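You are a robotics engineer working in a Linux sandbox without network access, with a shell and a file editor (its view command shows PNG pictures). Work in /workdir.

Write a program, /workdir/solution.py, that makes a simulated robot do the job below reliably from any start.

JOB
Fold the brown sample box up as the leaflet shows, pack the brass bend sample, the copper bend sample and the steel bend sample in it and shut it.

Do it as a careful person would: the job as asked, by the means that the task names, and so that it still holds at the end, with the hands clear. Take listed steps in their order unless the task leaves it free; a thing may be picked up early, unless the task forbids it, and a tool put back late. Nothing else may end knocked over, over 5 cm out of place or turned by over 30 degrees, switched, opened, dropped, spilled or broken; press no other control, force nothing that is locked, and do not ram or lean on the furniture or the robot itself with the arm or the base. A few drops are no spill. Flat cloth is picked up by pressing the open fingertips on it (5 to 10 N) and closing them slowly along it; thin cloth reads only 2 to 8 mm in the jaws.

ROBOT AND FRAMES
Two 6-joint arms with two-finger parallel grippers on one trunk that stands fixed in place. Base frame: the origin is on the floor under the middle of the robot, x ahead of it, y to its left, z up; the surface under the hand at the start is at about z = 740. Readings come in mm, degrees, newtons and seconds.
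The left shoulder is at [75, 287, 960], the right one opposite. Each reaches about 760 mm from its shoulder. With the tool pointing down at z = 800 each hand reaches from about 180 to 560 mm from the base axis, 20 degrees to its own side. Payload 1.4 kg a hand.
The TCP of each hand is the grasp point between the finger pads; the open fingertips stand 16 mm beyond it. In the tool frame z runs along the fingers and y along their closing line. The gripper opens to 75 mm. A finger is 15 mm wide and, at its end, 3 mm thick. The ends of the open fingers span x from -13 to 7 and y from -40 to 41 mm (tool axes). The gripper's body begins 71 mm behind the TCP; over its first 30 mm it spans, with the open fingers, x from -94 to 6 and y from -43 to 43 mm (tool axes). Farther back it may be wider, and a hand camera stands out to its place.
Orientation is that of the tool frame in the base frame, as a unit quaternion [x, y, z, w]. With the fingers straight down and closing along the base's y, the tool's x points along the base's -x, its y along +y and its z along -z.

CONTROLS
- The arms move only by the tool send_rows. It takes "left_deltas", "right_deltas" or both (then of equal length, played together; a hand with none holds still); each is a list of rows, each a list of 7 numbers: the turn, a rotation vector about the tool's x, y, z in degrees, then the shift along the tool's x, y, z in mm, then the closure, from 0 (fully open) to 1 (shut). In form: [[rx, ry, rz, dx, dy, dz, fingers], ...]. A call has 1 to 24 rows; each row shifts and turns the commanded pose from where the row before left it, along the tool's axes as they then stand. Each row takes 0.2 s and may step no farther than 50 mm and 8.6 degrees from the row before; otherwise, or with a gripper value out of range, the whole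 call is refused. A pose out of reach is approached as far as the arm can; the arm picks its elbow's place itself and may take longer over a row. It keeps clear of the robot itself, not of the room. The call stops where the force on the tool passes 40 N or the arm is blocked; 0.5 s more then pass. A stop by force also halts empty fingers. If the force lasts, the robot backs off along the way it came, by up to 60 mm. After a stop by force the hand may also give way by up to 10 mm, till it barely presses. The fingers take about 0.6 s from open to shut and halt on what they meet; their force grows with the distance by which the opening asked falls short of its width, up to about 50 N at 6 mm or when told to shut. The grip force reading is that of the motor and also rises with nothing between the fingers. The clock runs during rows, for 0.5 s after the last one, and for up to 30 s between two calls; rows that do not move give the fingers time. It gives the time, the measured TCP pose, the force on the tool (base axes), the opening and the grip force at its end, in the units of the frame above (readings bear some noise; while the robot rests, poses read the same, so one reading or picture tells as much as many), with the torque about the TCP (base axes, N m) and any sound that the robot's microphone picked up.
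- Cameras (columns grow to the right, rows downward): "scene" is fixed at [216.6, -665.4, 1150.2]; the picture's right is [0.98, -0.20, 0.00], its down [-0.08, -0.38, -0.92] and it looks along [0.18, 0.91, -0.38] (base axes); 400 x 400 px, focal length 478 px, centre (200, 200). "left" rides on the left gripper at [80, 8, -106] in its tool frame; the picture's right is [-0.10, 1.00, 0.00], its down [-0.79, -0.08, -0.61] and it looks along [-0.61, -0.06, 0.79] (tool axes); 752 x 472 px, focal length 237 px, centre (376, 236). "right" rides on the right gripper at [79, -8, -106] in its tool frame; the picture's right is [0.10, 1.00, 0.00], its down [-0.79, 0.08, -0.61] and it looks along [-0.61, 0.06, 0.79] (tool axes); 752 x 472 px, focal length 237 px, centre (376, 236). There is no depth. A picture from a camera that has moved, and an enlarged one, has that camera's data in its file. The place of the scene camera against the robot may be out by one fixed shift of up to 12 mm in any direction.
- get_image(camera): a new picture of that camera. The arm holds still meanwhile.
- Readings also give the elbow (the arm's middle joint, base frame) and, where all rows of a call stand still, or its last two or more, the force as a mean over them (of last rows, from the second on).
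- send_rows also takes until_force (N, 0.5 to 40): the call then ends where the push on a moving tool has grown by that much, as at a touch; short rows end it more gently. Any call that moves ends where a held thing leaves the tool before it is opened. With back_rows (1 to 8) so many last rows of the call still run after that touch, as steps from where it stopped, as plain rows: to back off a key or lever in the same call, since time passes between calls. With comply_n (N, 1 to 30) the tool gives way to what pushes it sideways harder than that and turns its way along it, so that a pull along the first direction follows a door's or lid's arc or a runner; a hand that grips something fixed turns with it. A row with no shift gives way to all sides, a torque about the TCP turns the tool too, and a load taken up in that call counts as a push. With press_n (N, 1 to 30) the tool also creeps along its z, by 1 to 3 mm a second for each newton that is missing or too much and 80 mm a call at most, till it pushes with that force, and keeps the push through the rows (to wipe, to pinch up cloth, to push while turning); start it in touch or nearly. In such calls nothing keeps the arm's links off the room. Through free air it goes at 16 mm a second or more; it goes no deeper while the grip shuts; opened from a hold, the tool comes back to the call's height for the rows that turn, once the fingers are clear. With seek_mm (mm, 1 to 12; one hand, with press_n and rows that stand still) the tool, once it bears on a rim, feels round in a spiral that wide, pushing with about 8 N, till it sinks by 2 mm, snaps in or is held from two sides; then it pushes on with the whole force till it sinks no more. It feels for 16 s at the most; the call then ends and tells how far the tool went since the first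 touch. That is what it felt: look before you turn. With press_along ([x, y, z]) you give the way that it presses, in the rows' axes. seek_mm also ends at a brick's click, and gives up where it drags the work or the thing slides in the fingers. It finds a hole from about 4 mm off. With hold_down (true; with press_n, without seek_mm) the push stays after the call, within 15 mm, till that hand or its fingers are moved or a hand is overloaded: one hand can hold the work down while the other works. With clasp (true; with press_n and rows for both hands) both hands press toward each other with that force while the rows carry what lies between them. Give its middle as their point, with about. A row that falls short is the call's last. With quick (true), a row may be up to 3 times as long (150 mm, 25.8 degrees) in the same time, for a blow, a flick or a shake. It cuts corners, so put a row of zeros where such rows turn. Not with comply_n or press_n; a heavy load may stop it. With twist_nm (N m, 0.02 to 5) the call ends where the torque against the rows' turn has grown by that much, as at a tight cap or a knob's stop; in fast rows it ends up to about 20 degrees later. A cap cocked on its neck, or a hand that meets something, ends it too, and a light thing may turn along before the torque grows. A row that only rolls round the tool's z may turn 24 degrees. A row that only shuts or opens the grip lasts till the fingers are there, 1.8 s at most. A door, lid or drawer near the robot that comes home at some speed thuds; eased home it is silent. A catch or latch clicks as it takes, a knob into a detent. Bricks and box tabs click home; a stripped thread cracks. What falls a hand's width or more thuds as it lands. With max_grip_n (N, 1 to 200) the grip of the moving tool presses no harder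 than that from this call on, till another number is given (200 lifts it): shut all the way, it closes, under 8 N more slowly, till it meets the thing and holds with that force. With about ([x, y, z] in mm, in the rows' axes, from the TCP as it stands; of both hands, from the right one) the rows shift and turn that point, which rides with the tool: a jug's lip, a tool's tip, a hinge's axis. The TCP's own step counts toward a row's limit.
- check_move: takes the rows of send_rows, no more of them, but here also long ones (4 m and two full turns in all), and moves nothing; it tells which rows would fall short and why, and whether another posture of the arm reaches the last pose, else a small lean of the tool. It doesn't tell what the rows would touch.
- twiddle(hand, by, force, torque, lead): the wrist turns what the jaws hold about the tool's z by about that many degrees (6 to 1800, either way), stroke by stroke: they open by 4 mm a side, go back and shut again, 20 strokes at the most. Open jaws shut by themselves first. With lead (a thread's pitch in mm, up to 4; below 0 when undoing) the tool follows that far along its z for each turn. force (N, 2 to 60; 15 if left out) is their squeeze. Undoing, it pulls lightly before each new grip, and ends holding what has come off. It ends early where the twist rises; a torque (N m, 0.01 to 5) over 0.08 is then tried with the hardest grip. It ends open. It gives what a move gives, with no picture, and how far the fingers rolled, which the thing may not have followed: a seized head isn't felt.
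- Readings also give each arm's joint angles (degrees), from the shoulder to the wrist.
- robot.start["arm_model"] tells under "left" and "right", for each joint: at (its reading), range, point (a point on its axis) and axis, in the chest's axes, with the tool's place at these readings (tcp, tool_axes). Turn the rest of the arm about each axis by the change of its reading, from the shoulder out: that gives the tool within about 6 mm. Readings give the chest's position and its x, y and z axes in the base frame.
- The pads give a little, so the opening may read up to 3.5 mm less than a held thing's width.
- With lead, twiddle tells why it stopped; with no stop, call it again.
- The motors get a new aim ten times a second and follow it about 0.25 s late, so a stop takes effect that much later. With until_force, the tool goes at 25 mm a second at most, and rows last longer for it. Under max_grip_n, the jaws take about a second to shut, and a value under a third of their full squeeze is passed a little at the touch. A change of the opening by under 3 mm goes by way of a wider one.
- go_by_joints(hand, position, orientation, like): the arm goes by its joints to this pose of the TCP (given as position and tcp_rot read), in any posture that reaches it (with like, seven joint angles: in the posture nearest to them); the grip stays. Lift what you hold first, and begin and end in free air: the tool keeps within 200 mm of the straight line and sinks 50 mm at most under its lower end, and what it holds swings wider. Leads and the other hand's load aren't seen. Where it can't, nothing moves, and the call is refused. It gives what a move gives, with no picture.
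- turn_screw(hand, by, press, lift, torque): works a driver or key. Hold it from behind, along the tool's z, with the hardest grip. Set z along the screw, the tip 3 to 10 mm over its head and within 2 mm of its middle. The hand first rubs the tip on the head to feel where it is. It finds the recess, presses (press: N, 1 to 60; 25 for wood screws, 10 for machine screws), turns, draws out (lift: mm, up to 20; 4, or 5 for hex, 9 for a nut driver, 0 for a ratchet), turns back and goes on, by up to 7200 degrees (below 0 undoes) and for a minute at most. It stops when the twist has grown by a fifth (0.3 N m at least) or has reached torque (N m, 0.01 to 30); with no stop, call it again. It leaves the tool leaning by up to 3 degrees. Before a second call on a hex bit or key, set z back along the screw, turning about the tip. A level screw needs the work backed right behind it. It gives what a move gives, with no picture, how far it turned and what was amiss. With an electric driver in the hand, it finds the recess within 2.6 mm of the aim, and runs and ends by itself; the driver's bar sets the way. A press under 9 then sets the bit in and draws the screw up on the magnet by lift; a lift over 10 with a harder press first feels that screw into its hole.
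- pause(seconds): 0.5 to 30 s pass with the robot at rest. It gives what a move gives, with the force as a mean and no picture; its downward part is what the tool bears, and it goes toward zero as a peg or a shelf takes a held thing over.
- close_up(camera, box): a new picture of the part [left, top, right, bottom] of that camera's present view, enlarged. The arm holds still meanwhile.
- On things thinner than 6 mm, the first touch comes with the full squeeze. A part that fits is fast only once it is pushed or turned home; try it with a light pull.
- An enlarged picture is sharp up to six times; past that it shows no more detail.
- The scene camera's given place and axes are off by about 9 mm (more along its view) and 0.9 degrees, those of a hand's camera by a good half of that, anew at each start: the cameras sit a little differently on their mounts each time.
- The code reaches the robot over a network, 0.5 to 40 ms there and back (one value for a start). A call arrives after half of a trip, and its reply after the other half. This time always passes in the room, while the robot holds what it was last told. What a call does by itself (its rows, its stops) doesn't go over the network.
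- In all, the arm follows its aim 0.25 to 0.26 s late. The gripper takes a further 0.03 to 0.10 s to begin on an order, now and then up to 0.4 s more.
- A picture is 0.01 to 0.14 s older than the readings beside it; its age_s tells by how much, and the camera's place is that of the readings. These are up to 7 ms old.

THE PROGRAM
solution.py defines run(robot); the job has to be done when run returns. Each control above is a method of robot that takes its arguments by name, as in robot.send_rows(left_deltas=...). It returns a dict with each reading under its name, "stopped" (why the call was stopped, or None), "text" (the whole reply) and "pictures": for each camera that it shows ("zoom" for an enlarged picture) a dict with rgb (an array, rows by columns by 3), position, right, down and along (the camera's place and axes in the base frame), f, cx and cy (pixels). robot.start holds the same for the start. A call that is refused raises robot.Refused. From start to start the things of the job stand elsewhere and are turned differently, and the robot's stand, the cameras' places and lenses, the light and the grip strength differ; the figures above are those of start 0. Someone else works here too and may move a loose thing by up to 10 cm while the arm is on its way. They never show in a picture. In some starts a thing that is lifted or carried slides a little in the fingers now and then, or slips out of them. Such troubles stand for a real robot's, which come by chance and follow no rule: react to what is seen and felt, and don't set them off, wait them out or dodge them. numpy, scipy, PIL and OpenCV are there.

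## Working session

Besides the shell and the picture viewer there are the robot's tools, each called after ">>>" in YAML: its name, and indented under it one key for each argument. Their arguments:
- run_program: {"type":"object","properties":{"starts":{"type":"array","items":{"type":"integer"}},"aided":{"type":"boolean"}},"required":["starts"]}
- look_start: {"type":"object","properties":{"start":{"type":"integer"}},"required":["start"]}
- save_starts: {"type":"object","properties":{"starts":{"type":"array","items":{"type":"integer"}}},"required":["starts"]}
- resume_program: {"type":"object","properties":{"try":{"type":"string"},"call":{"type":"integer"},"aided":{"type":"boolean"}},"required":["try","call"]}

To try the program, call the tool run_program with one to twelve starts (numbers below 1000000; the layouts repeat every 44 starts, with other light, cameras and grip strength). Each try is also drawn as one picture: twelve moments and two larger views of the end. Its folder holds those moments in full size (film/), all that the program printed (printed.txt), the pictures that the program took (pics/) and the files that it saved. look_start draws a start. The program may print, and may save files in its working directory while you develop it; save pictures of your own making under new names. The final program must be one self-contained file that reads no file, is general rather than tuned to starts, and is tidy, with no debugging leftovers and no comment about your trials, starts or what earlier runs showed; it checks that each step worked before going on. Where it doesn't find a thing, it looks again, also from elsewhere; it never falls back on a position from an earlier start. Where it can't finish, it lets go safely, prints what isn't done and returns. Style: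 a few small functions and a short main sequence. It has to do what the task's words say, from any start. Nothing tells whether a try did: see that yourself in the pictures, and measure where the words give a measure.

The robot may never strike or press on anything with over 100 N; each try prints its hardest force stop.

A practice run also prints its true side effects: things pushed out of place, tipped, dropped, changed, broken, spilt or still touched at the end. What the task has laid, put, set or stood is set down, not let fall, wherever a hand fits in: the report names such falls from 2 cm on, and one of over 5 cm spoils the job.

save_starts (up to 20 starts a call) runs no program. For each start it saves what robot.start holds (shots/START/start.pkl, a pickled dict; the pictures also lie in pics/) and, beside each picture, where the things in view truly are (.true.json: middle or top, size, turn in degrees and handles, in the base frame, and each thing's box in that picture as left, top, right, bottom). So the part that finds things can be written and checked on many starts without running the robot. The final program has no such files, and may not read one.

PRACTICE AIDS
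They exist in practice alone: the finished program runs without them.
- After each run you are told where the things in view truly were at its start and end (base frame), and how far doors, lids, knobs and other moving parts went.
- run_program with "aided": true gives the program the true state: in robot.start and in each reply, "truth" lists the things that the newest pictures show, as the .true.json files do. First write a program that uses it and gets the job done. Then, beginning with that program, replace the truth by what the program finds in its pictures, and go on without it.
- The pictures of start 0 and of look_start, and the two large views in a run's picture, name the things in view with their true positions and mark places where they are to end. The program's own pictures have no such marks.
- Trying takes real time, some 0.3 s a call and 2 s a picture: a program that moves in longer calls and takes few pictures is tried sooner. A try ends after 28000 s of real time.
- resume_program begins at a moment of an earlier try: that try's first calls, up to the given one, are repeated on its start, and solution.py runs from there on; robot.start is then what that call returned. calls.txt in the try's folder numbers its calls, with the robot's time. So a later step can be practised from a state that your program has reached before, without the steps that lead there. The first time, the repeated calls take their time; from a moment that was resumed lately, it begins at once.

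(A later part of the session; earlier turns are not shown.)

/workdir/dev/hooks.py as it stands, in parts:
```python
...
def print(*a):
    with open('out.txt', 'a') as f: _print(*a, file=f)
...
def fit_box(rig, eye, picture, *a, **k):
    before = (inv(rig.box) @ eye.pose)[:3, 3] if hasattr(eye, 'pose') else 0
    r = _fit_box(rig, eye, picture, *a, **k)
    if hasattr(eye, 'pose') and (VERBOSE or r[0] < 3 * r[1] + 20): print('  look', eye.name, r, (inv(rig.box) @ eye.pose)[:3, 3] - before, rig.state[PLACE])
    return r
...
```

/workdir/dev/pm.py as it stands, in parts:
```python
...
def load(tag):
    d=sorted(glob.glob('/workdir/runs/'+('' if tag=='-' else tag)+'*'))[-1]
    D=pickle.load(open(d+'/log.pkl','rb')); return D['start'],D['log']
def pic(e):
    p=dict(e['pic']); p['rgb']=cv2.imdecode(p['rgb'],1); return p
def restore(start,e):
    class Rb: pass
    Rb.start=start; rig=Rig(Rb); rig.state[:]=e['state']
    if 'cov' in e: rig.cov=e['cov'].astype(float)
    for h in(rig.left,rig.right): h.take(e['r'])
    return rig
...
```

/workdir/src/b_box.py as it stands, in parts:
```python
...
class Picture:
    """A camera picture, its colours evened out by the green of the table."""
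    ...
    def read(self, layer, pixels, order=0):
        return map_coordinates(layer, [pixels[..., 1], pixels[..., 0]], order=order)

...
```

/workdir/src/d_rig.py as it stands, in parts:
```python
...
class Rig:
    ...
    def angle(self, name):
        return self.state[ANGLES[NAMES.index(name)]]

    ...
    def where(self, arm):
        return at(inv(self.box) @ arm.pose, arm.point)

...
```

```bash
cd /workdir; cat src/f_move.py; cat dev/hooks.py dev/y2.py dev/y4.py dev/mk2 dev/lp.py dev/pm.py
```

```text
# ---------------------------------------------------------------- moving things about

def set_opening(rig, arm, opening, **options):
    arm.opening = opening
    rig.play({arm: [arm.goal] * 4}, **options)


def slide(rig, ways, force):
    """Presses shut fingertips on something and draws it over the table; ways gives each hand's poses."""
    for arm, way in ways.items():
        arm.opening, arm.point = 0, TIP
        rig.fly(arm, raised(way[0], 60), max_grip_n=20)
        rig.land(arm, way[0], (0, 0, -force))
    paths = {}
    for arm, way in ways.items():
        steps = np.diff([at(T, TIP) for T in way], axis=0)
        pushes = 0.5 * force * steps / np.maximum(np.linalg.norm(steps, axis=1, keepdims=True), 0.5) - (0, 0, force)
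        paths[arm] = [(way[0], dict(push=arm.push + t * (pushes[0] - arm.push))) for t in (0.3, 0.6, 0.8)]
        paths[arm] += [(T, dict(push=push)) for T, push in zip(way[1:], pushes)]
    rig.play(paths, 2)
    rig.play({arm: rig.ramp(arm, [arm.goal] * 4, np.zeros(3)) + between(arm.goal, raised(arm.goal, 60), 15) for arm in ways})


def passage(rig, target):
    """Places of the box on its way to a target."""
    change = target - rig.state[PLACE]
    return np.linspace(rig.state[PLACE], target, 3 + int((np.linalg.norm(change[:2]) + 3 * abs(change[2])) / 7))


def riding(rig, arm, places, point, yaw):
    """The poses of a hand that stays on a point of the box while that goes through these places."""
    spots = np.array([at(box_frame(place), (*point, CARD)) for place in places])
    if Table.read(rig.table.top, spots).min() < 10 or (arm is rig.right and arm.distance(spots).max() > 590):
        raise Trouble('there is no hold on the blank')
    ends = [arm.leaned(tool_pose(spot, yaw, 0, -15), 0) for spot in spots[[0, -1]]]
    turns = [ends[0]] + between(*ends, math.inf, math.inf, least=len(spots) - 1)
    return [pose(T[:3, :3], spot - T[:3, :3] @ TIP) for T, spot in zip(turns, spots)]


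def drag(rig, target):
    """Slides the blank; it takes both hands to turn it, so one alone first brings it within their reach."""
    change = target - rig.state[PLACE]
    turn = change[2]
    places = passage(rig, target + change * (0.1, 0.1, 0) + (0, 0, 4 * np.sign(turn)))
    ways = None
    if abs(turn) > 3:
        with contextlib.suppress(Trouble):
            ways = {rig.left: riding(rig, rig.left, places, (np.clip(-turn, -45, 45), 190), -70),
                    rig.right: riding(rig, rig.right, places, (0, -40), 90)}
    park(rig, rig.right)
    if ways is None:
        places[:, 2] = places[0, 2]
        ways = {rig.left: riding(rig, rig.left, places, (0, 0), -70)}
    slide(rig, ways, 12)
    rig.state[PLACE] = places[-2]
    park(rig, rig.right)
    rig.loosen(15, 6)
    overlook(rig)


def overlook(rig):
    """Finds the box again from high above."""
    arm = rig.left
    arm.opening, arm.point = 75, TIP
    x, y, _ = at(rig.box, (0, 20, 0))
    top = rim_in(folded(rig.state[ANGLES]), slice(None))[:, 2].max()
    look(rig, arm, arm.leaned(tool_pose((max(x, 290), y, TABLE + max(130, top + 50)), -70)))


def look_at_front(rig, ranges=None):
    rig.right.opening, rig.right.point = 75, TIP
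    rig.loosen(3, 2)
    look(rig, rig.right, rig.tool((-30, -140, 100), 0, -10, -10), ranges)


def grip_front(rig):
    """Holds the tray by its front wall."""
    arm = rig.right
    arm.opening, arm.point = 35, TIP
    goal = rig.tool((-15, -80.7, 27), 0, 0, -20)
    rig.fly(arm, raised(goal, 50))
    rig.go(arm, goal, mm=12, hold=1)
    rig.settle(arm)
    set_opening(rig, arm, 0, max_grip_n=30)
    if not 6 < arm.gap < 16:
        raise Trouble('the front wall is not in the hand')


def let_go(rig, arm):
    rig.press(arm, np.zeros(3), hold=0)
    set_opening(rig, arm, 30)
    rig.lift(arm, 55)


def tow(rig, target):
    """Slides the tray by its front wall."""
    arm = rig.right
    park(rig, rig.left)
    look_at_front(rig)
    grip_front(rig)
    rig.go(arm, box_frame(target) @ inv(rig.box) @ arm.goal, mm=10, degrees=2, hold=1)
    rig.settle(arm, 2)
    rig.state[PLACE] = target
    rig.loosen(6, 4)
    let_go(rig, arm)
    look_at_front(rig)


# the least and the most x, y and turn of the box at which the hands can do a part of the job, and the best
FOR_SIDES = vec(350, 125, -8), vec(412, 200, 12), vec(400, 150, 0)
FOR_FRONT = vec(380, 120, -8), vec(413, 162, 10), vec(400, 150, 0)
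FOR_PACKING = vec(365, 0, -8), vec(420, 85, 8), vec(395, 40, 0)
FOR_FLAPS = vec(345, 5, -6), vec(425, 90, 14), vec(395, 40, 0)
FOR_LID = vec(375, 10, -4), vec(412, 65, 4), vec(395, 40, 0)


def is_flat(rig):
    return rig.angle('inner wall') < 70


def room(rig, places, bounds, finger):
    """By how many mm the box at each place, and a finger beside it, keep within what is allowed."""
    rim = rim_in(folded(rig.state[ANGLES]), np.arange(0, len(RIM), 10))
    points = np.array([[-64, -70, 0], [-64, np.clip(finger[1], 70, 240), 0], [0, -205 if is_flat(rig) else -70, 0], finger, *rim])
    spots = places[:, :1] + 1j * places[:, 1:2] + np.exp(1j * np.radians(places[:, 2:])) * (points[:, 0] + 1j * points[:, 1])
    spots = np.stack([spots.real, spots.imag], -1)
    margins = [Table.read(rig.table.top, spots[:, :3]), Table.read(rig.table.free, spots[:, 3:]) - 4, spots[:, 3:4, 0] - 247,
               (places - bounds[0]) * (1, 1, 2.5), (bounds[1] - places) * (1, 1, 2.5)]
    return np.hstack(margins).min(1)


def best_place(rig, bounds, finger=(0, 0, 0)):
    places = np.stack(np.meshgrid(*map(np.arange, bounds[0], bounds[1] + 1, (4, 10, 2))), -1).reshape(-1, 3)
    margins = room(rig, places, bounds, finger)
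    best = (np.minimum(margins, 14) - 0.05 * np.linalg.norm((places - bounds[2]) * (1, 0.5, 3), axis=1)).argmax()
    return places[best], margins[best]


def arrange(rig, bounds, finger=(0, 0, 0)):
    """Moves the box, if need be, to where there is room to work on it; tells whether it did."""
    for moves in range(6):
        target, margin = best_place(rig, bounds, finger)
        if room(rig, rig.state[None, PLACE], bounds, finger)[0] >= min(4 * rig.mishaps, margin - 6 - moves):
            return moves > 0
        clear_way(rig, passage(rig, target))
        (drag if is_flat(rig) else tow)(rig, target)
    raise Trouble('the box does not go where there is room for it')


def gap_to_box(rig, spots, places):
    """How far spots lie from the box, and from the room a hand needs before it, wherever it is among these places."""
    if is_flat(rig):
        low, high = vec((-131, -140), (-77, -195), (-5, -280)), vec((131, 335), (77, 0), (50, 0))
    else:
        low, high = vec((-88, -105)), vec((88, 335))
    gaps = []
    for place in places:
        inside = at(inv(box_frame(place)), np.insert(spots[..., :2], 2, TABLE, -1))[..., None, :2]
        gaps.append(np.linalg.norm(np.maximum(np.maximum(low - inside, inside - high), 0), axis=-1).min(-1))
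    return np.min(gaps, 0)


def free_spots(rig, name, places):
    """Spots on the table to set a sample aside, the best first."""
    spots = GRID[::2, ::2].reshape(-1, 2)
    far = rig.right.distance(spots)
    places = [*places[::4], places[-1], best_place(rig, FOR_FRONT)[0] if is_flat(rig) else places[-1]]
    margins = [gap_to_box(rig, spots, places) - 62, 2 * Table.read(rig.table.top, spots) - 90,
               Table.read(rig.table.free, spots) - 42, (520 - far) / 3, far - 250, spots[:, 0] - 262]
    margins += [np.linalg.norm(spots - other[:2], axis=1) - 80 for key, other in rig.samples.items() if key != name]
    cost = (np.minimum(margins, 0) ** 2).sum(0) + 0.3 * np.linalg.norm(spots - rig.samples[name][:2], axis=1)
    return spots[np.argsort(cost)[:100]]


def grasp_for(arm, sample, pitches):
    """A pose that takes a sample by its two long walls, and its pitch; None where there is none."""
    for pitch in pitches:
        for roll in (0, -10, 10):
            for yaw in sorted(sample[2] + 180 * np.arange(-2, 3), key=lambda yaw: abs(yaw - arm.bearing(sample)))[:2]:
                goal = tool_pose((*sample[:2], TABLE + 3), yaw, roll, pitch)
                if arm.easy(goal) and arm.easy(raised(goal, 45)):
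                    return goal, pitch
    return None


def take(rig, name, goal):
    arm = rig.right
    arm.opening, arm.point = min(SAMPLES[name][0] + 24, 72), TIP
    rig.fly(arm, raised(goal, 62))
    rig.go(arm, raised(goal, 25), hold=2)
    rig.settle(arm, 2)
    height = rig.feel(arm, goal)
    if height < 8:
        rig.go(arm, raised(goal, height + 5), hold=1)
        rig.settle(arm, 1.5)
        set_opening(rig, arm, 0, max_grip_n=30)
    note2(rig, arm, name, height)
    rig.carried = goal
    rig.go(arm, raised(goal, 45), mm=10, hold=1)
    if height >= 8 or arm.gap <= 12:
        rig.carried = None
    return rig.carried is not None


def put(rig, goal, height):
    """Carries what the right hand holds at a height and sets it down; False if it was lost on the way."""
    arm = rig.right
    rig.go(arm, raised(goal, height), mm=22, hold=1)
    rig.settle(arm, 1.5)
    held = arm.gap > 12
    if held:
        rig.go(arm, raised(goal, 14), mm=12, hold=1)
        rig.settle(arm, 1.5)
        rig.go(arm, raised(goal, -3), mm=4, hold=2)
        held = arm.gap > 12
        set_opening(rig, arm, arm.gap + 12)
    rig.carried = None
    rig.go(arm, raised(goal, 75), mm=15)
    return held


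def rake(rig, name, spot):
    """Draws a sample toward a spot with the fingertips pressed on it."""
    arm, sample = rig.right, rig.samples[name][:2]
    way = (spot - sample) / max(1, np.linalg.norm(spot - sample) / 120)
    start = vec(*(sample - 4 * way / np.linalg.norm(way)), TABLE + 12)
    for roll, turn in itertools.product((0, -32), (70, 45, 20, -70)):
        with contextlib.suppress(Trouble):
            first, last = (arm.leaned(tool_pose(place, arm.bearing(start) + turn, roll), 0) for place in (start, start + (*way, 0)))
            break
    else:
        raise Trouble(f'the {name} sample is out of reach')
    slide(rig, {arm: [first] + between(first, last, 7, 3, least=2)}, 5)
    rig.samples[name][:2] += way


def set_aside(rig, name, places):
    """Takes a sample to a free spot, or draws it toward one if it can't be taken."""
    arm, spots = rig.right, free_spots(rig, name, places)
    grasp = grasp_for(arm, rig.samples[name], (-20, -30, 0, 20))
    if grasp is None:
        rake(rig, name, spots[0])
    elif take(rig, name, grasp[0]):
        goals = (tool_pose((*spot, TABLE + 3), yaw, 0, grasp[1]) for spot in spots for yaw in (arm.bearing(spot), 80))
        goal = next((goal for goal in goals if arm.easy(goal) and arm.easy(raised(goal, 45))), grasp[0])
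        if put(rig, goal, 45):
            rig.samples[name][:2] = at(goal, TIP)[:2]
    elif np.linalg.norm(rig.samples[name] - find_sample(rig, name)) < 15:
        rake(rig, name, spots[0])


def clear_way(rig, places):
    """Sets aside the samples that lie in the way of the box at these places, the nearest first."""
    for name in sorted(rig.samples, key=lambda name: rig.right.distance(rig.samples[name])):
        if name not in rig.packed and gap_to_box(rig, rig.samples[name], places) < 42:
            for _ in range(7):
                if gap_to_box(rig, find_sample(rig, name), places) > 38:
                    break
                set_aside(rig, name, places)
            else:
                raise Trouble(f'the {name} sample stays in the way')


def in_tray(rig, sample):
    return at(inv(rig.box), (*sample[:2], TABLE))[:2]


def pack(rig, name):
    """Lays a sample in its place in the tray."""
    arm, slot = rig.right, vec(*SAMPLES[name][1], CARD + 3)
    for _ in range(8):
        sample = find_sample(rig, name)
        place = in_tray(rig, sample)
        if (abs(place) < (43, 42)).all():
            rig.packed.add(name)
            return
        grasp = grasp_for(arm, sample, (-20, -28))
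        if (abs(place) < 80).all():
            rake(rig, name, at(rig.box, slot * 0.7)[:2])
        elif grasp is None:
            set_aside(rig, name, rig.state[None, PLACE])
        elif take(rig, name, grasp[0]):
            brink = place * min(1, 140 / abs(place).max())
            for height in (48, 78):
                rig.go(arm, arm.leaned(rig.tool((*brink, height), 0, 0, grasp[1])), mm=22)
            if put(rig, rig.tool(slot, 0, 0, grasp[1]), 72):
                sample[:2] = at(rig.box, slot)[:2]
        elif np.linalg.norm(sample - find_sample(rig, name)) < 15:
            rake(rig, name, free_spots(rig, name, rig.state[None, PLACE])[0])
    raise Trouble(f'the {name} sample is not packed')


# ================================================================ development only
import pickle, time
np.set_printoptions(precision=1, suppress=True, linewidth=220)
_print = print
def print(*a):
    with open('out.txt', 'a') as f: _print(*a, file=f)
TRUE = {'near': 'left', 'far': 'right'}
def true_name(n): return 'brown sample box ' + {'tuck': 'lid flap', 'near wing': 'left lid wing', 'far wing': 'right lid wing'}.get(n, ' '.join(TRUE.get(w, w) for w in n.split()))
class Spy:
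    def __init__(s, robot):
        s.r, s.start, s.Refused, s.calls, s.log, s.rig, s.last, s.truth = robot, robot.start, robot.Refused, 0, [], None, robot.start, {}
        s.truth.update({t['name']: t for t in robot.start.get('truth') or []})
    def __getattr__(s, n):
        def call(**k):
            r = getattr(s.r, n)(**k); s.calls += 1
            if n == 'check_move': return r
            s.truth.update({t['name']: t for t in r.get('truth') or []})
            e = dict(kind=n, call=s.calls, state=s.rig.state.copy(), opt={a: b for a, b in k.items() if 'deltas' not in a}, true={a: s.truth[true_name(a)]['now'] for a in NAMES[1:] if true_name(a) in s.truth}, tbox=s.truth.get('brown sample box'))
            if n in ('get_image', 'close_up'):
                p = dict(list(r['pictures'].values())[0]); p['rgb'] = cv2.imencode('.jpg', p['rgb'], [cv2.IMWRITE_JPEG_QUALITY, 96, cv2.IMWRITE_JPEG_SAMPLING_FACTOR, 0x111111])[1]; e['pic'] = p; e['cov'] = s.rig.cov.astype(np.float32)
            else:
                s.last = r
                odd = [l[:110] for l in r['text'].split('\n') if re.search('click|thud|sound|hear|stopped in|reach', l)]
                if odd: print('!!', r['clock'], *odd)
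            e['r'] = {a: v for a, v in s.last.items() if a not in ('pictures', 'text', 'truth', 'arm_model')}
            e['arms'] = {h.name: dict(goal=h.goal, point=h.point, push=h.push, ordered=h.ordered, opening=h.opening) for h in (s.rig.left, s.rig.right)}
            s.log.append(e); return r
        return call
    def now(s, n): return s.truth.get(true_name(n), {}).get('now', np.nan)
def ab(n): return ''.join(w[0] for w in n.split()).upper() + ('g' if 'wing' in n else '')
SHOWN = {}
def angles(rig, least=1.5):
    new = {n: rig.robot.now(n) for n in NAMES[1:] if abs(rig.robot.now(n) - SHOWN.get(n, 0)) > least}; SHOWN.update(new)
    return ' '.join('%s=%.0f' % (ab(n), a) for n, a in new.items())
LINE = []
def note(what, rig, arm, name, tag):
    z = (inv(rig.box) @ arm.pose)[:3, 2]
    if tag == 'land': LINE[:] = ['%.0f %s %.0f' % (rig.robot.last['clock'], name, rig.robot.now(name))]
    elif tag == 'end':
        print(*LINE, '-> %.0f (seen %.0f)' % (rig.robot.now(name), rig.angle(name)), rig.state[PLACE].round().astype(int))
    else: LINE.append('g%.0f/%.0fN:%.0f' % (arm.gap, arm.grip, rig.robot.now(name)))
_fit_box = fit_box
def fit_box(rig, eye, picture, *a, **k):
    before = (inv(rig.box) @ eye.pose)[:3, 3] if hasattr(eye, 'pose') else 0
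    r = _fit_box(rig, eye, picture, *a, **k)
    if hasattr(eye, 'pose') and (VERBOSE or r[0] < 3 * r[1] + 20): print('  look', eye.name, r, (inv(rig.box) @ eye.pose)[:3, 3] - before, rig.state[PLACE])
    return r
VERBOSE = False
def ckpt(rig, name):
    spy = rig.robot; rig.robot = None; pickle.dump((rig, spy.calls, spy.truth), open(name + '.ck', 'wb')) if False else None
    d = {k: (v if k not in ('left', 'right', 'scene') else None) for k, v in vars(rig).items()}
    arms = {h.name: {k: v for k, v in vars(h).items() if k not in ('chain', 'state')} for h in (rig.left, rig.right)}
    start = {k: v for k, v in (rig.first if hasattr(rig, 'first') else spy.start).items()}
    d['table'] = rig.table and vars(rig.table)
    d.pop('first', None); pickle.dump((d, arms, spy.calls, spy.truth, start), open(name + '.ck', 'wb')); rig.robot = spy; print('CKPT', name, spy.calls)
def begin(robot, path=None):
    spy = Spy(robot)
    if path:
        d, arms, spy.calls, spy.truth, start = pickle.load(open('/workdir/runs/' + path + '.ck', 'rb')); spy.start = start
    rig = Rig(spy); spy.rig = rig; rig.first = spy.start
    if path:
        rig.state[:] = d.pop('state'); vars(rig).update({k: v for k, v in d.items() if v is not None})
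        for h in (rig.left, rig.right): vars(h).update(arms[h.name])
        for h in (rig.left, rig.right): h.calibrated = True
        if rig.table: t = Table.__new__(Table); vars(t).update(rig.table); rig.table = t
    return rig
def guarded(rig, f):
    import traceback
    try: f(rig)
    except (Trouble, AssertionError) as e: print('GAVE UP', e)
    finally: pickle.dump(dict(log=rig.robot.log, start=rig.first), open('log.pkl', 'wb'))
def rep(rig, arm, tag=''):
    print('%.0f' % rig.robot.last['clock'], tag, arm.name[0], '%.0f,%.0f,%.0f' % tuple(rig.where(arm)), 'F%.0f,%.0f,%.0f' % tuple(-(np.array(rig.robot.last[arm.name + '_ft_force']) @ rig.box[:3, :3])), 'g%.0f/%.0f' % (arm.gap, arm.grip), angles(rig))
def peek(rig, half=150, c=(0, 0, 30)):
    p = rig.scene.picture; X = at(inv(p.given) @ rig.box, c); x = p.pixels(X); k = half * p.f / X[2]
    rig.picture(rig.scene, [int(np.clip(v, 0, 400)) for v in (x[0] - k, x[1] - k, x[0] + k, x[1] + k)])
def note2(rig, arm, name, height): print('%.0f take' % rig.robot.last['clock'], name, 'h%.0f g%.0f' % (height, arm.gap))
def tbox(rig): t = rig.robot.truth.get('brown sample box'); return vec(*t['centre'][:2], t['yaw']) if t else vec(0, 0, 0)
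_find_sample, _drag, _rake = find_sample, drag, rake
def find_sample(rig, name):
    p = _find_sample(rig, name); t = rig.robot.truth.get(name + ' bend sample')
    if t:
        e = np.r_[p[:2] - t['centre'][:2] - (rig.state[PLACE] - tbox(rig))[:2], (p[2] - t['yaw'] + 90) % 180 - 90]
        if VERBOSE or abs(e).max() > 6 or t['tilt'] > 10: print('  saw', name, p.round(), 'err', e.round(), 'tilt', t['tilt'])
    return p
def drag(rig, target):
    a = rig.state[PLACE]; _drag(rig, target); print('%.0f drag' % rig.robot.last['clock'], a.round(), '>', target, '=', rig.state[PLACE].round(), tbox(rig))
def rake(rig, name, spot): print('%.0f rake' % rig.robot.last['clock'], name, rig.samples[name].round(), spot.round()); _rake(rig, name, spot)
_tow = tow
def tow(rig, target):
    a = rig.state[PLACE]; _tow(rig, target); print('%.0f tow' % rig.robot.last['clock'], a.round(), '>', target, '=', rig.state[PLACE].round())
def trace(rig):
    import traceback, sys
    print('   at %.0f' % rig.robot.last['clock'], '>'.join(f.name + ':%d' % f.lineno for f in traceback.extract_tb(sys.exc_info()[2])[1:] if f.name not in ('send', 'play', 'go')), rig.state[PLACE].round(), angles(rig))
    assert rig.mishaps < PATIENCE
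PATIENCE = 2
def steps(first, last):
    def job(rig):
        angles(rig)
        for step in STEPS[first:last + 1]:
            assert attempt(rig, step); ckpt(rig, step.__name__)
    return job
def run(robot): guarded(begin(robot), steps(0, 7))
def run(robot): guarded(begin(robot, '070_start10/crease_lid'), job)
def job(rig): rig.carried = None; steps(7, 7)(rig)
cd /workdir; cat src/[a-y]_*.py dev/hooks.py dev/$1.py > solution.py; python3 -m py_compile solution.py; [ -n "$2" ] && python3 dev/mock2.py $2 | cut -c1-200 | head -${3:-15}
# lp.py RUN call0 call1 panels... : per call, tips, forces, true/estimated angles
import sys; A=sys.argv[1:]; exec(open('/workdir/dev/pm.py').read().split("if __name__")[0])
start,L=load(A[0]); n=-1; f=lambda v:','.join('%.0f'%x for x in v)
key={''.join(w[0] for w in k.split()).upper()+('g' if 'wing' in k else ''):k for k in NAMES}
for e in L:
    n+='pic' in e
    if not int(A[1])<=e['call']<=int(A[2]): continue
    rig=restore(start,e); s=''
    for a in (rig.left,rig.right):
        if a.name[0] in A[3]: s+=' %s %s F%s g%.0f'%(a.name[0],f(at(inv(rig.box)@a.pose,e['arms'][a.name]['point'])),f(-np.array(e['r'][a.name+'_ft_force'])@rig.box[:3,:3]),a.gap)
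    print(e['call'],'pic%d'%n if 'pic' in e else '%.0f'%e['r']['clock'],s,*['%s %.0f/%.0f'%(k,e['true'].get(key[k],np.nan),rig.angle(key[k])) for k in A[4:]],f(rig.state[PLACE]),'|',f([*e['tbox']['centre'][:2],e['tbox']['yaw']]))
# usage: pm.py RUN [indices] [cols] [overlay]  -> /tmp/m.png
import sys,glob,pickle
for f in sorted(glob.glob('/workdir/src/[a-d]_*.py')): exec(open(f).read())
sys.path.insert(0,'/workdir/dev'); from mont import mont
def load(tag):
    d=sorted(glob.glob('/workdir/runs/'+('' if tag=='-' else tag)+'*'))[-1]
    D=pickle.load(open(d+'/log.pkl','rb')); return D['start'],D['log']
def pic(e):
    p=dict(e['pic']); p['rgb']=cv2.imdecode(p['rgb'],1); return p
def restore(start,e):
    class Rb: pass
    Rb.start=start; rig=Rig(Rb); rig.state[:]=e['state']
    if 'cov' in e: rig.cov=e['cov'].astype(float)
    for h in(rig.left,rig.right): h.take(e['r'])
    return rig
def overlay(rig,eye,P,im,k=2):
    im=cv2.resize(im,None,fx=k,fy=k,interpolation=cv2.INTER_CUBIC)
    poses=seen_from(eye,rig.state)@folded(rig.state[ANGLES])
    for T,pn in zip(poses,PANELS.values()):
        X=at(T,np.c_[np.array(pn[3],float),np.full(len(pn[3]),1.5)])
        if (X[:,2]>10).all(): cv2.polylines(im,[np.round((P.pixels(X)+.5)*k*8).astype(np.int32)],True,(255,0,255),1,cv2.LINE_AA,3)
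    return im
if __name__=='__main__':
    start,L=load(sys.argv[1]); I=[i for i,e in enumerate(L) if 'pic' in e]; a=sys.argv[2:]
    N=list(range(len(I)))
    if a and a[0]: N=[N[i] for i in eval('np.r_['+a[0]+']') if -len(N)<=i<len(N)]
    cols=int(a[1]) if len(a)>1 else 3; ims=[]
    for n in N:
        e=L[I[n]]; p=pic(e); im=p['rgb']
        if len(a)>2 and e['opt']['camera']!='scene':
            nx=dict(e); nx['state']=L[min(I[n]+1,len(L)-1)]['state']; rig=restore(start,nx); im=overlay(rig,getattr(rig,e['opt']['camera']),Picture(p),im)
        ims.append(im)
    mont(ims,cols=cols,w=1500//cols,labels=['%d %s %.0f'%(n,L[I[n]]['opt']['camera'],L[I[n]]['r']['clock']) for n in N])
```

```bash
cd /workdir; for s in 12 4 17 7; do echo "== $s"; grep -n -A45 "CKPT raise_sides" runs/072_start$s/out.txt | cut -c1-150; done
```

```text
== 12
20:CKPT raise_sides 512
21-451 drag [413. 138.  -5.] > [396. 140.   0.] = [394. 139.  -1.] [385. 135.  -2.]
22-468 stood l 74,64,2 F-2,-0,-11 g6/0 NS=73 FS=88 NFE=-2 NBE=-2
23-482 ear r 64,-37,43 F5,3,-1 g0/0 FFE=167
24-515 stood l -75,64,2 F2,1,-13 g14/0 NS=90 FS=74 FFE=86
25-529 ear r -59,-37,37 F1,3,-2 g1/0 NFE=162
26-CKPT fold_front_ears 633
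27-572 felt r -0,-204,0 F2,4,-6 g75/0 NS=74 NFE=83
28-576 front r -1,-204,1 F2,0,-1 g75/0 
29-578 under r -2,-184,3 F3,2,-2 g75/0 
30-580 up r 3,-158,63 F0,1,4 g75/1 FW=18 WT=17 IW=17 BW=3
31-581 up r 1,-104,96 F3,4,-1 g75/0 FW=58 BW=0
32-595 up r -29,-88,86 F3,4,-2 g54/0 NFE=86 FW=79 WT=14 IW=13
33-598 stood l -75,65,2 F2,1,-15 g13/2 NS=92 NFE=89 NBE=-0
34-599 over r -30,-64,80 F2,4,-4 g54/0 FFE=95 FW=90 WT=20 IW=19
35-600 over r -29,-54,68 F2,3,-7 g54/1 FFE=103 WT=40 IW=24
36-602 over r -29,-51,57 F4,4,-10 g54/2 FS=81 FFE=111 WT=58
37-618 stood l 75,64,2 F-2,-0,-14 g14/0 NS=88 FS=86 NFE=92 FFE=114 WT=67
38-621 down r -29,-73,18 F3,4,1 g9/10 FS=88 NFE=90 FFE=90 WT=70 IW=110
39-622 shut r -29,-73,21 F3,4,-0 g8/57 
40-624 rock r -32,-61,35 F7,10,-4 g10/57 WT=73 IW=107 BW=2
41-626 rock r -26,-66,19 F-3,-6,2 g8/57 FBE=1 WT=69 IW=111 BW=0
42-627 rock r -33,-61,35 F7,12,-5 g10/57 WT=73 IW=107 BW=2
43-629 rock r -26,-66,19 F-2,-6,1 g8/57 WT=68 IW=112 BW=0
44-630 rock r -33,-60,36 F7,11,-5 g10/57 WT=72 IW=108 BW=2
45-632 rock r -27,-65,19 F-4,-5,2 g8/57 WT=66 IW=114 BW=0
46-647 rolled 69 81 62 l 1,21,108 F-4,2,-0 g75/0 NS=75 FS=74 NFE=82 FFE=86 FW=51 WT=39 IW=65
47-roll_front: the front wall does not hold the sides
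48-   at 647 roll_front:1536 [393. 148.   0.] 
49-679 up r -29,-86,86 F2,2,-1 g54/0 
50-682 stood l -76,61,2 F1,-0,-16 g9/6 NS=92 NFE=89
51-684 over r -32,-56,94 F3,5,-9 g54/0 NS=88 FFE=108 FW=76 WT=41 IW=55
52-685 over r -30,-55,63 F1,2,-4 g55/1 FFE=99 FW=74 WT=35 IW=60
53-687 over r -27,-49,52 F1,0,-6 g57/2 FS=82 FFE=124 FW=90 IW=62
54-!! 693.5 stopped in row 7 (right hand): the held thing left the tool; the commanded pose is now the measured one
55-706 stood l 70,65,2 F-2,1,-9 g7/3 NS=82 FS=92 FFE=94 FW=88 WT=32 IW=82
56-709 down r -28,-68,30 F3,5,-4 g24/22 NS=85 FFE=90 FW=89 WT=39 IW=110
57-711 shut r -28,-75,29 F3,6,-4 g9/29 NS=88 WT=58 IW=122
58-712 rock r -30,-65,34 F7,9,-6 g11/57 WT=60 IW=119 BW=2
59-714 rock r -26,-65,29 F-1,-4,-3 g8/57 WT=58 IW=121 BW=0
60-716 rock r -31,-63,34 F6,10,-5 g11/57 WT=63 IW=117 BW=2
61-717 rock r -26,-65,28 F-2,-4,-3 g8/57 WT=58 IW=121 BW=0
62-719 rock r -32,-63,34 F6,9,-5 g11/57 WT=64 IW=116 BW=2
63-720 rock r -27,-65,28 F-2,-3,-2 g8/57 WT=58 IW=121 BW=0
64-735 rolled 71 80 70 l -3,25,116 F-3,2,0 g75/0 NS=75 FS=74 NFE=84 FFE=86 FW=51 WT=38 IW=68
65-roll_front: the front wall does not hold the sides
== 4
16:CKPT raise_sides 417
17-388 drag [401. 139. -12.] > [396. 140.   0.] = [399. 140.  -2.] [406. 138.  -2.]
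18-404 stood l 73,64,1 F-2,-0,-11 g7/2 NS=71 FS=93 NFE=-1 NBE=-1
19-417 ear r 64,-36,37 F4,4,-1 g0/0 FFE=171
20-449 stood l -79,63,1 F1,-1,-16 g15/0 NS=84 FS=74 FFE=88
21-463 ear r -57,-75,22 F2,13,-8 g0/0 NS=94 NFE=32 NBE=2
22-CKPT fold_front_ears 538
23-503 felt r -3,-205,3 F3,2,-6 g74/0 NS=72 NFE=15
24-507 front r 0,-203,4 F-0,1,1 g75/0 
25-509 under r 1,-184,6 F2,1,0 g75/0 
26-511 up r 2,-159,63 F1,2,3 g75/1 NS=57 NFE=21 FW=12 WT=14 IW=28 BW=3
27-512 up r 6,-109,98 F4,5,1 g75/1 NS=43 NFE=53 FW=46 WT=16 IW=32
28-  look right (123, 43) [-6.1 -4.8  0. ] [410.9 163.    6.9]
29-  look right (77, 32) [11.9  0.8 -1. ] [394.6 155.3   6.6]
30-528 up r -27,-93,83 F3,4,-1 g54/0 NS=45 NFE=80 FW=74 WT=11 IW=23 BW=0
31-531 stood l -78,65,2 F4,-1,-18 g15/0 NS=86 NFE=88
32-532 over r -30,-64,78 F3,4,-4 g54/1 NS=92 NFE=90 FFE=95 FW=90 WT=15 IW=29
33-533 over r -30,-57,68 F2,3,-7 g54/1 FFE=101 WT=30 IW=37
34-535 over r -30,-54,61 F6,9,-13 g54/2 FS=77 FFE=104 WT=35 IW=44
35-550 stood l 72,63,1 F-2,1,-13 g14/0 NS=88 FS=85 WT=46 IW=52
36-553 down r -29,-72,20 F4,4,2 g10/8 FS=92 FFE=90 WT=69 IW=110
37-554 shut r -28,-72,21 F3,4,-1 g8/56 
38-556 rock r -30,-60,35 F7,9,-3 g10/56 WT=71 BW=2
39-557 rock r -27,-65,22 F-5,-6,1 g8/55 WT=65 IW=115 BW=0
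40-559 rock r -31,-59,36 F8,11,-5 g10/55 WT=71 IW=110 BW=2
41-560 rock r -27,-66,21 F-4,-5,1 g8/55 WT=64 IW=116 BW=0
42-562 rock r -31,-59,35 F8,11,-3 g10/55 WT=70 IW=111 BW=2
43-564 rock r -27,-65,21 F-4,-5,1 g8/55 WT=63 IW=117 BW=0
44-578 rolled 68 79 55 l -2,19,108 F-3,2,-0 g75/0 NS=74 FS=74 NFE=73 FW=48 WT=37 IW=64
45-roll_front: the front wall does not hold the sides
46-   at 578 roll_front:1536 [411. 164.   7.] 
47-621 drag [406. 168.   7.] > [396. 140.   0.] = [397. 141.  -1.] [405. 139.  -1.]
48-644 up r -28,-84,86 F2,2,-1 g54/0 NS=72 NFE=70 FFE=88 FW=46 WT=36 IW=63
49-647 stood l -76,61,1 F3,-0,-16 g11/0 NS=90 NFE=86 FW=43
50-648 over r -28,-53,96 F4,5,-9 g54/0 NS=92 FS=80 NFE=89 FFE=124 FW=74 WT=48 IW=56
51-650 over r -28,-38,95 F4,7,-15 g53/0 FS=93 FFE=147 FW=90 WT=51 IW=49
52-651 over r -26,-34,93 F8,10,-22 g53/0 WT=60 IW=38
53-668 stood l 74,63,1 F-3,-1,-13 g8/13 NS=90 FFE=145
54-671 down r -10,-38,54 F3,1,-8 g8/0 NS=88 FFE=144 WT=49 IW=52
55-672 shut r -10,-43,53 F2,2,-7 g0/42 WT=47 IW=54
56-674 rock r -9,-43,52 F3,2,-9 g0/42 
57-676 rock r -9,-46,54 F-1,-4,-8 g0/42 NS=83 FFE=136 FW=86 IW=60
58-677 rock r -9,-47,52 F3,3,-9 g0/42 
59-679 rock r -9,-46,54 F-1,-4,-8 g0/42 
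60-680 rock r -9,-47,53 F3,2,-9 g0/42 
61-682 rock r -9,-47,55 F-3,-4,-7 g0/42 
== 17
22:CKPT raise_sides 584
23-498 drag [402. 135.   5.] > [388. 140.   6.] = [379. 144.   5.] [384. 146.   5.]
24-511 drag [379. 144.   5.] > [388. 140.   6.] = [392. 138.   5.] [398. 139.   5.]
25-528 stood l 76,63,2 F-3,-1,-13 g11/0 NS=73 FS=84 NFE=-3 NBE=-3
26-541 ear r 66,-40,39 F5,3,-1 g0/42 FS=88 FFE=167
27-573 stood l -77,65,2 F1,0,-14 g13/0 NS=90 FS=73 FFE=85
28-587 ear r -46,-83,24 F-1,14,-10 g0/2 NS=94 NFE=35 NBE=3
29-CKPT fold_front_ears 708
30-623 take brass h1 g32
31-672 drag [400. 160.  15.] > [388. 140.   6.] = [397. 139.   7.] [403. 141.   7.]
32-693 felt r 2,-203,3 F1,2,-6 g74/0 NS=73 NFE=16 NBE=-0
33-697 front r -0,-203,4 F0,0,2 g74/0 
34-698 under r 0,-184,5 F-3,1,2 g75/0 
35-700 up r 3,-161,62 F0,2,2 g75/1 NS=56 NFE=26 FW=16 WT=14 IW=19 BW=3
36-702 up r 3,-109,98 F5,3,-0 g75/1 NS=44 NFE=62 FW=55
37-  look right (88, 68) [-3.6 -3.9 -0.1] [395.7 146.4   8.6]
38-  look right (71, 58) [13.5  1.7 -0.4] [380.  138.2   8.4]
39-717 up r -27,-90,84 F3,3,-1 g54/0 NS=48 NFE=82 FW=79 WT=10 IW=14 BW=0
40-719 stood l -77,61,2 F3,-1,-17 g15/0 NS=86 NFE=88
41-721 over r -29,-65,78 F2,5,-5 g54/0 NS=92 NFE=90 FFE=96 FW=90 WT=18 IW=21
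42-722 over r -28,-56,67 F1,4,-7 g54/1 FFE=106 WT=44
43-723 over r -28,-53,57 F3,5,-12 g55/2 FS=81 FFE=115 WT=61
44-739 stood l 71,62,2 F-3,1,-12 g14/0 FS=87 FFE=119 WT=73
45-742 down r -27,-66,29 F3,5,-2 g20/31 NS=90 FS=92 FFE=90 FW=89 WT=97 IW=63 BW=2
46-743 shut r -26,-67,29 F4,7,-1 g19/50 WT=93 IW=67
47-745 rock r -27,-78,26 F-6,-8,-2 g12/54 NS=88 WT=69 IW=107 BW=0
48-746 rock r -31,-74,28 F6,6,-3 g9/46 FW=90 WT=71 IW=109
49-!! 747.8 heard: click, click
50-748 rock r -35,-64,35 F8,9,-5 g12/54 WT=80 IW=100 BW=2 FWg=2
51-749 rock r -29,-70,25 F-2,-2,-1 g9/45 WT=73 IW=107 BW=0
52-764 rolled 87 93 94 l 2,22,106 F-3,3,-0 g75/0 
53-CKPT roll_front 900
54-789 tow [395. 147.   9.] > [377.  40.   4.] = [378.  41.   4.]
55-811 ear l -73,38,30 F-5,0,-0 g0/0 NBE=172
56-827 ear l 75,38,33 F8,-2,-3 g0/0 FS=88 NBE=91 FBE=172
57-CKPT fold_back_ears 983
58-857 take copper h-4 g26
59-893 take brass h1 g32
60-929 take steel h-3 g36
61-CKPT pack_samples 1126
62-967 tow [379.  37.   2.] > [381.  35.   8.] = [378.  35.   9.]
63-981 far wing 1 g65/8N:1 g56/4N:50 -> 20 (seen 24) [379  35   9]
64-999 far wing 20 g64/12N:22 g46/2N:66 g37/11N:58 -> 33 (seen 34) [376  30  12]
65-1017 far wing 33 g62/7N:37 g36/0N:102 g23/0N:120 -> 61 (seen 63) [376  30  12]
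66-1038 far wing 61 g60/1N:65 g33/0N:131 g35/0N:125 g23/0N:150 g18/6N:172 -> 91 (seen 92) [377  31  11]
67-1078 tow [377.  31.  11.] > [393.  35.   0.] = [394.  34.  -0.]
== 7
22:CKPT raise_sides 521
23-478 drag [422. 135.  -6.] > [396. 140.   0.] = [388. 137.  -1.] [393. 137.  -1.]
24-495 stood l 75,62,2 F-3,-2,-12 g6/2 NS=71 FS=93 NFE=-1 NBE=-1
25-509 ear r 61,-40,35 F5,4,-1 g0/0 FFE=170
26-541 stood l -76,63,2 F3,-1,-16 g12/0 NS=90 FS=74 FFE=88
27-555 ear r -46,-85,27 F1,19,-16 g0/1 NS=93 NFE=46 NBE=4
28-CKPT fold_front_ears 640
29-595 felt r 0,-204,2 F4,3,-5 g74/0 NS=72 NFE=23 NBE=1
30-598 front r -0,-203,4 F-4,0,3 g75/0 
31-600 under r -0,-184,4 F-4,-1,2 g75/0 
32-602 up r 3,-158,63 F-0,2,4 g75/2 NS=62 NFE=26 FW=14 WT=20 IW=19 BW=3
33-604 up r 6,-107,97 F4,4,-0 g75/1 NS=45 NFE=56 FW=48 WT=24 IW=22
34-  look right (66, 42) [ 2.9 -0.7 -0.4] [392.2 154.4  10.2]
35-  look right (65, 34) [ 4.4  0.  -0.5] [388.5 153.4  11.1]
36-618 up r -30,-91,85 F4,4,-2 g54/0 NFE=76 FW=70 WT=19 IW=17 BW=0
37-621 stood l -64,69,2 F1,-1,-17 g12/0 NS=88 NFE=88
38-623 over r -35,-61,79 F2,3,-4 g54/1 NS=92 NFE=90 FFE=95 FW=90
39-624 over r -35,-54,69 F1,4,-6 g55/1 NS=88 FFE=101 WT=34 IW=25
40-626 over r -35,-50,58 F4,4,-10 g55/3 FS=80 FFE=110 WT=55
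41-641 stood l 77,62,2 F-3,-0,-12 g19/5 FS=92 FFE=90 WT=77
42-644 down r -34,-65,23 F5,5,-0 g20/26 NS=90 WT=97 IW=63
43-646 shut r -34,-65,25 F5,6,-3 g17/52 WT=85 IW=78
44-648 rock r -32,-80,24 F-4,-7,-1 g11/54 NS=88 WT=67 IW=110
45-649 rock r -39,-76,25 F7,7,-2 g9/46 WT=72 IW=108
46-!! 651.0 heard: click, click
47-651 rock r -42,-62,32 F9,10,-5 g11/54 WT=79 IW=101 BW=2 FWg=2
48-652 rock r -36,-66,22 F-3,-4,-0 g9/45 WT=76 IW=104 BW=0
49-  look left (41, 30) [-0.1 -0.  -0. ] [392.6 154.5  11. ]
50-  look left (41, 30) [-0.3 -0.2 -0. ] [392.7 154.7  11. ]
51-667 rolled 92 89 90 l 0,19,108 F-2,2,1 g75/0 
52-CKPT roll_front 747
53-694 tow [393. 154.  11.] > [393.  40.   0.] = [393.  41.   0.]
54-716 ear l -72,37,30 F-6,0,0 g0/0 NBE=172
55-731 ear l 75,38,33 F7,-2,-2 g0/0 FS=88 NBE=91 FBE=172
56-CKPT fold_back_ears 826
57-763 take copper h-0 g26
58-800 take brass h-1 g32
59-838 take steel h-2 g36
60-CKPT pack_samples 973
61-875 far wing 1 g66/16N:2 g56/0N:10 -> 10 (seen 11) [397  43  -1]
62-893 far wing 10 g62/8N:10 g52/1N:57 -> 24 (seen 27) [398  43  -1]
63-912 far wing 24 g62/12N:24 g48/4N:77 g36/10N:62 -> 36 (seen 37) [392  39   3]
64-933 far wing 36 g61/4N:38 g27/0N:114 g24/0N:118 -> 64 (seen 65) [392  37   3]
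65-956 far wing 64 g61/1N:68 g34/0N:133 g37/0N:125 g24/0N:149 g21/1N:172 -> 93 (seen 93) [393  39   2]
66-985 near wing 0 g67/9N:1 g61/8N:45 -> 17 (seen 17) [393  39   2]
67-1002 near wing 17 g64/9N:18 g53/7N:61 -> 27 (seen 29) [393  40   2]
```

```bash
cd /workdir; cat > dev/t_ear.py <<'E'
exec(open('/workdir/dev/pm.py').read().split("if __name__")[0])
for run,c0,c1 in (('072_start4',417,560),('072_start17',584,790),('072_start7',521,660),('072_start12',512,650),('072_start1_'[:-1],472,610),('072_start11',562,790)):
    D=pickle.load(open('/workdir/runs/'+run+'/log.pkl','rb')); start,L=D['start'],D['log']
    for i,e in enumerate(L):
        if 'pic' in e and c0<=e['call']<=c1 and e['opt']['camera']=='left':
            nx=dict(e); nx['state']=L[i+1]['state']; out=[]
            for ear in ('near front ear','far front ear'):
                for likely in (0,78):
                    rig=restore(start,nx); P=Picture(pic(e))
                    r=fit_box(rig,rig.left,P,{ear:(0,likely,100)}); out.append('%.0f'%rig.angle(ear))
                out.append('(%.0f)'%e['true'][ear])
            print(run,e['call'],rig.where(rig.left).round(),*out)
E
python3 dev/t_ear.py
```

```text
072_start4 417 [-36. -19.  85.] -1 -1 (-1) -1 -1 (-1)
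072_start4 452 [ -5.  18. 129.] 0 0 (-1) -1 -1 (-1)
072_start4 455 [106. -20.  81.] -1 -1 (-1) -1 -1 (-1)
072_start4 458 [ 34. -19.  80.] 0 0 (-1) -1 -1 (-1)
072_start4 499 [-143.  -24.   85.] -1 -1 (-1) 89 89 (88)
072_start4 502 [-36. -21.  83.] -1 -1 (-1) 90 90 (88)
072_start4 541 [-150.  -19.   85.] 4 78 (15) 88 88 (88)
072_start4 544 [-36. -17.  84.] 16 16 (15) 90 90 (88)
072_start17 584 [-35. -21.  82.] -3 -3 (-3) -1 -1 (-1)
072_start17 603 [ 12.  17. 130.] -1 -1 (-3) -1 -1 (-1)
072_start17 620 [ -3.  24. 129.] 0 78 (-3) -1 -1 (-1)
072_start17 623 [105. -21.  81.] -3 -3 (-3) -1 -1 (-1)
072_start17 626 [ 40. -15.  83.] 1 78 (-3) -1 -1 (-1)
072_start17 667 [-144.  -20.   84.] 9 9 (-3) 86 86 (86)
072_start17 670 [-32. -23.  83.] -3 -3 (-3) 88 88 (86)
072_start7 521 [-36. -18.  85.] -1 -1 (-1) -1 -1 (-1)
072_start7 554 [  4.  20. 130.] 0 78 (-1) -2 -2 (-1)
072_start7 557 [108. -18.  86.] -0 79 (-1) -1 -1 (-1)
072_start7 560 [ 34. -21.  85.] 0 78 (-1) -1 79 (-1)
072_start7 601 [-145.  -24.   85.] -1 -1 (-1) 88 88 (88)
072_start7 604 [-34. -24.  86.] 0 78 (-1) 89 89 (88)
072_start7 643 [-149.  -20.   84.] 4 78 (23) 88 88 (88)
072_start7 646 [-35. -18.  84.] 25 25 (23) 88 88 (88)
072_start12 512 [-37. -17.  85.] -3 -3 (-2) -1 -1 (-1)
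072_start12 545 [  1.  20. 128.] -1 -1 (-2) -1 -1 (-1)
072_start12 548 [104. -19.  80.] -2 84 (-2) -1 -1 (-1)
072_start12 551 [ 36. -18.  80.] 0 78 (-2) -1 -1 (-1)
072_start12 592 [-145.  -22.   85.] 9 78 (-2) 86 86 (86)
072_start12 595 [-37. -22.  84.] -3 -3 (-2) 86 86 (86)
072_start12 636 [-147.  -17.   85.] 0 78 (83) 87 87 (86)
072_start12 639 [-35. -19.  85.] 87 87 (83) 86 86 (86)
072_start1 472 [-36. -20.  83.] -1 -1 (-1) -1 -1 (-1)
072_start1 507 [  3.  19. 130.] -0 -0 (-1) -1 -1 (-1)
072_start1 510 [106. -18.  85.] -1 -1 (-1) -1 -1 (-1)
072_start1 513 [ 36. -19.  82.] 0 1 (-1) -1 -1 (-1)
072_start1 554 [-143.  -22.   83.] -1 -1 (-1) 87 87 (87)
072_start1 557 [-38. -22.  83.] -1 -1 (-1) 87 87 (87)
072_start1 596 [-151.  -19.   84.] 6 78 (23) 87 87 (87)
072_start1 599 [-36. -18.  83.] 26 26 (23) 89 89 (87)
072_start11 562 [-33. -19.  81.] -1 -1 (-1) -1 -1 (-1)
072_start11 581 [  8.  20. 128.] 0 0 (-1) -1 -1 (-1)
072_start11 584 [107. -20.  84.] -1 -1 (-1) -1 -1 (-1)
072_start11 587 [ 35. -17.  82.] -1 78 (-1) -1 -1 (-1)
072_start11 647 [  1.  22. 127.] -1 -1 (-1) 86 86 (88)
072_start11 682 [ 10.  21. 132.] -0 -0 (-1) 87 87 (87)
072_start11 699 [ -2.  24. 131.] 2 78 (-1) 88 87 (87)
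072_start11 702 [107. -20.  86.] -0 -0 (-1) 25 34 (87)
072_start11 705 [ 33. -17.  84.] 1 78 (-1) 88 88 (87)
072_start11 733 [-143.  -18.   82.] -1 -1 (-1) 88 88 (87)
072_start11 736 [-35. -18.  82.] -1 -1 (-1) 89 89 (87)
```

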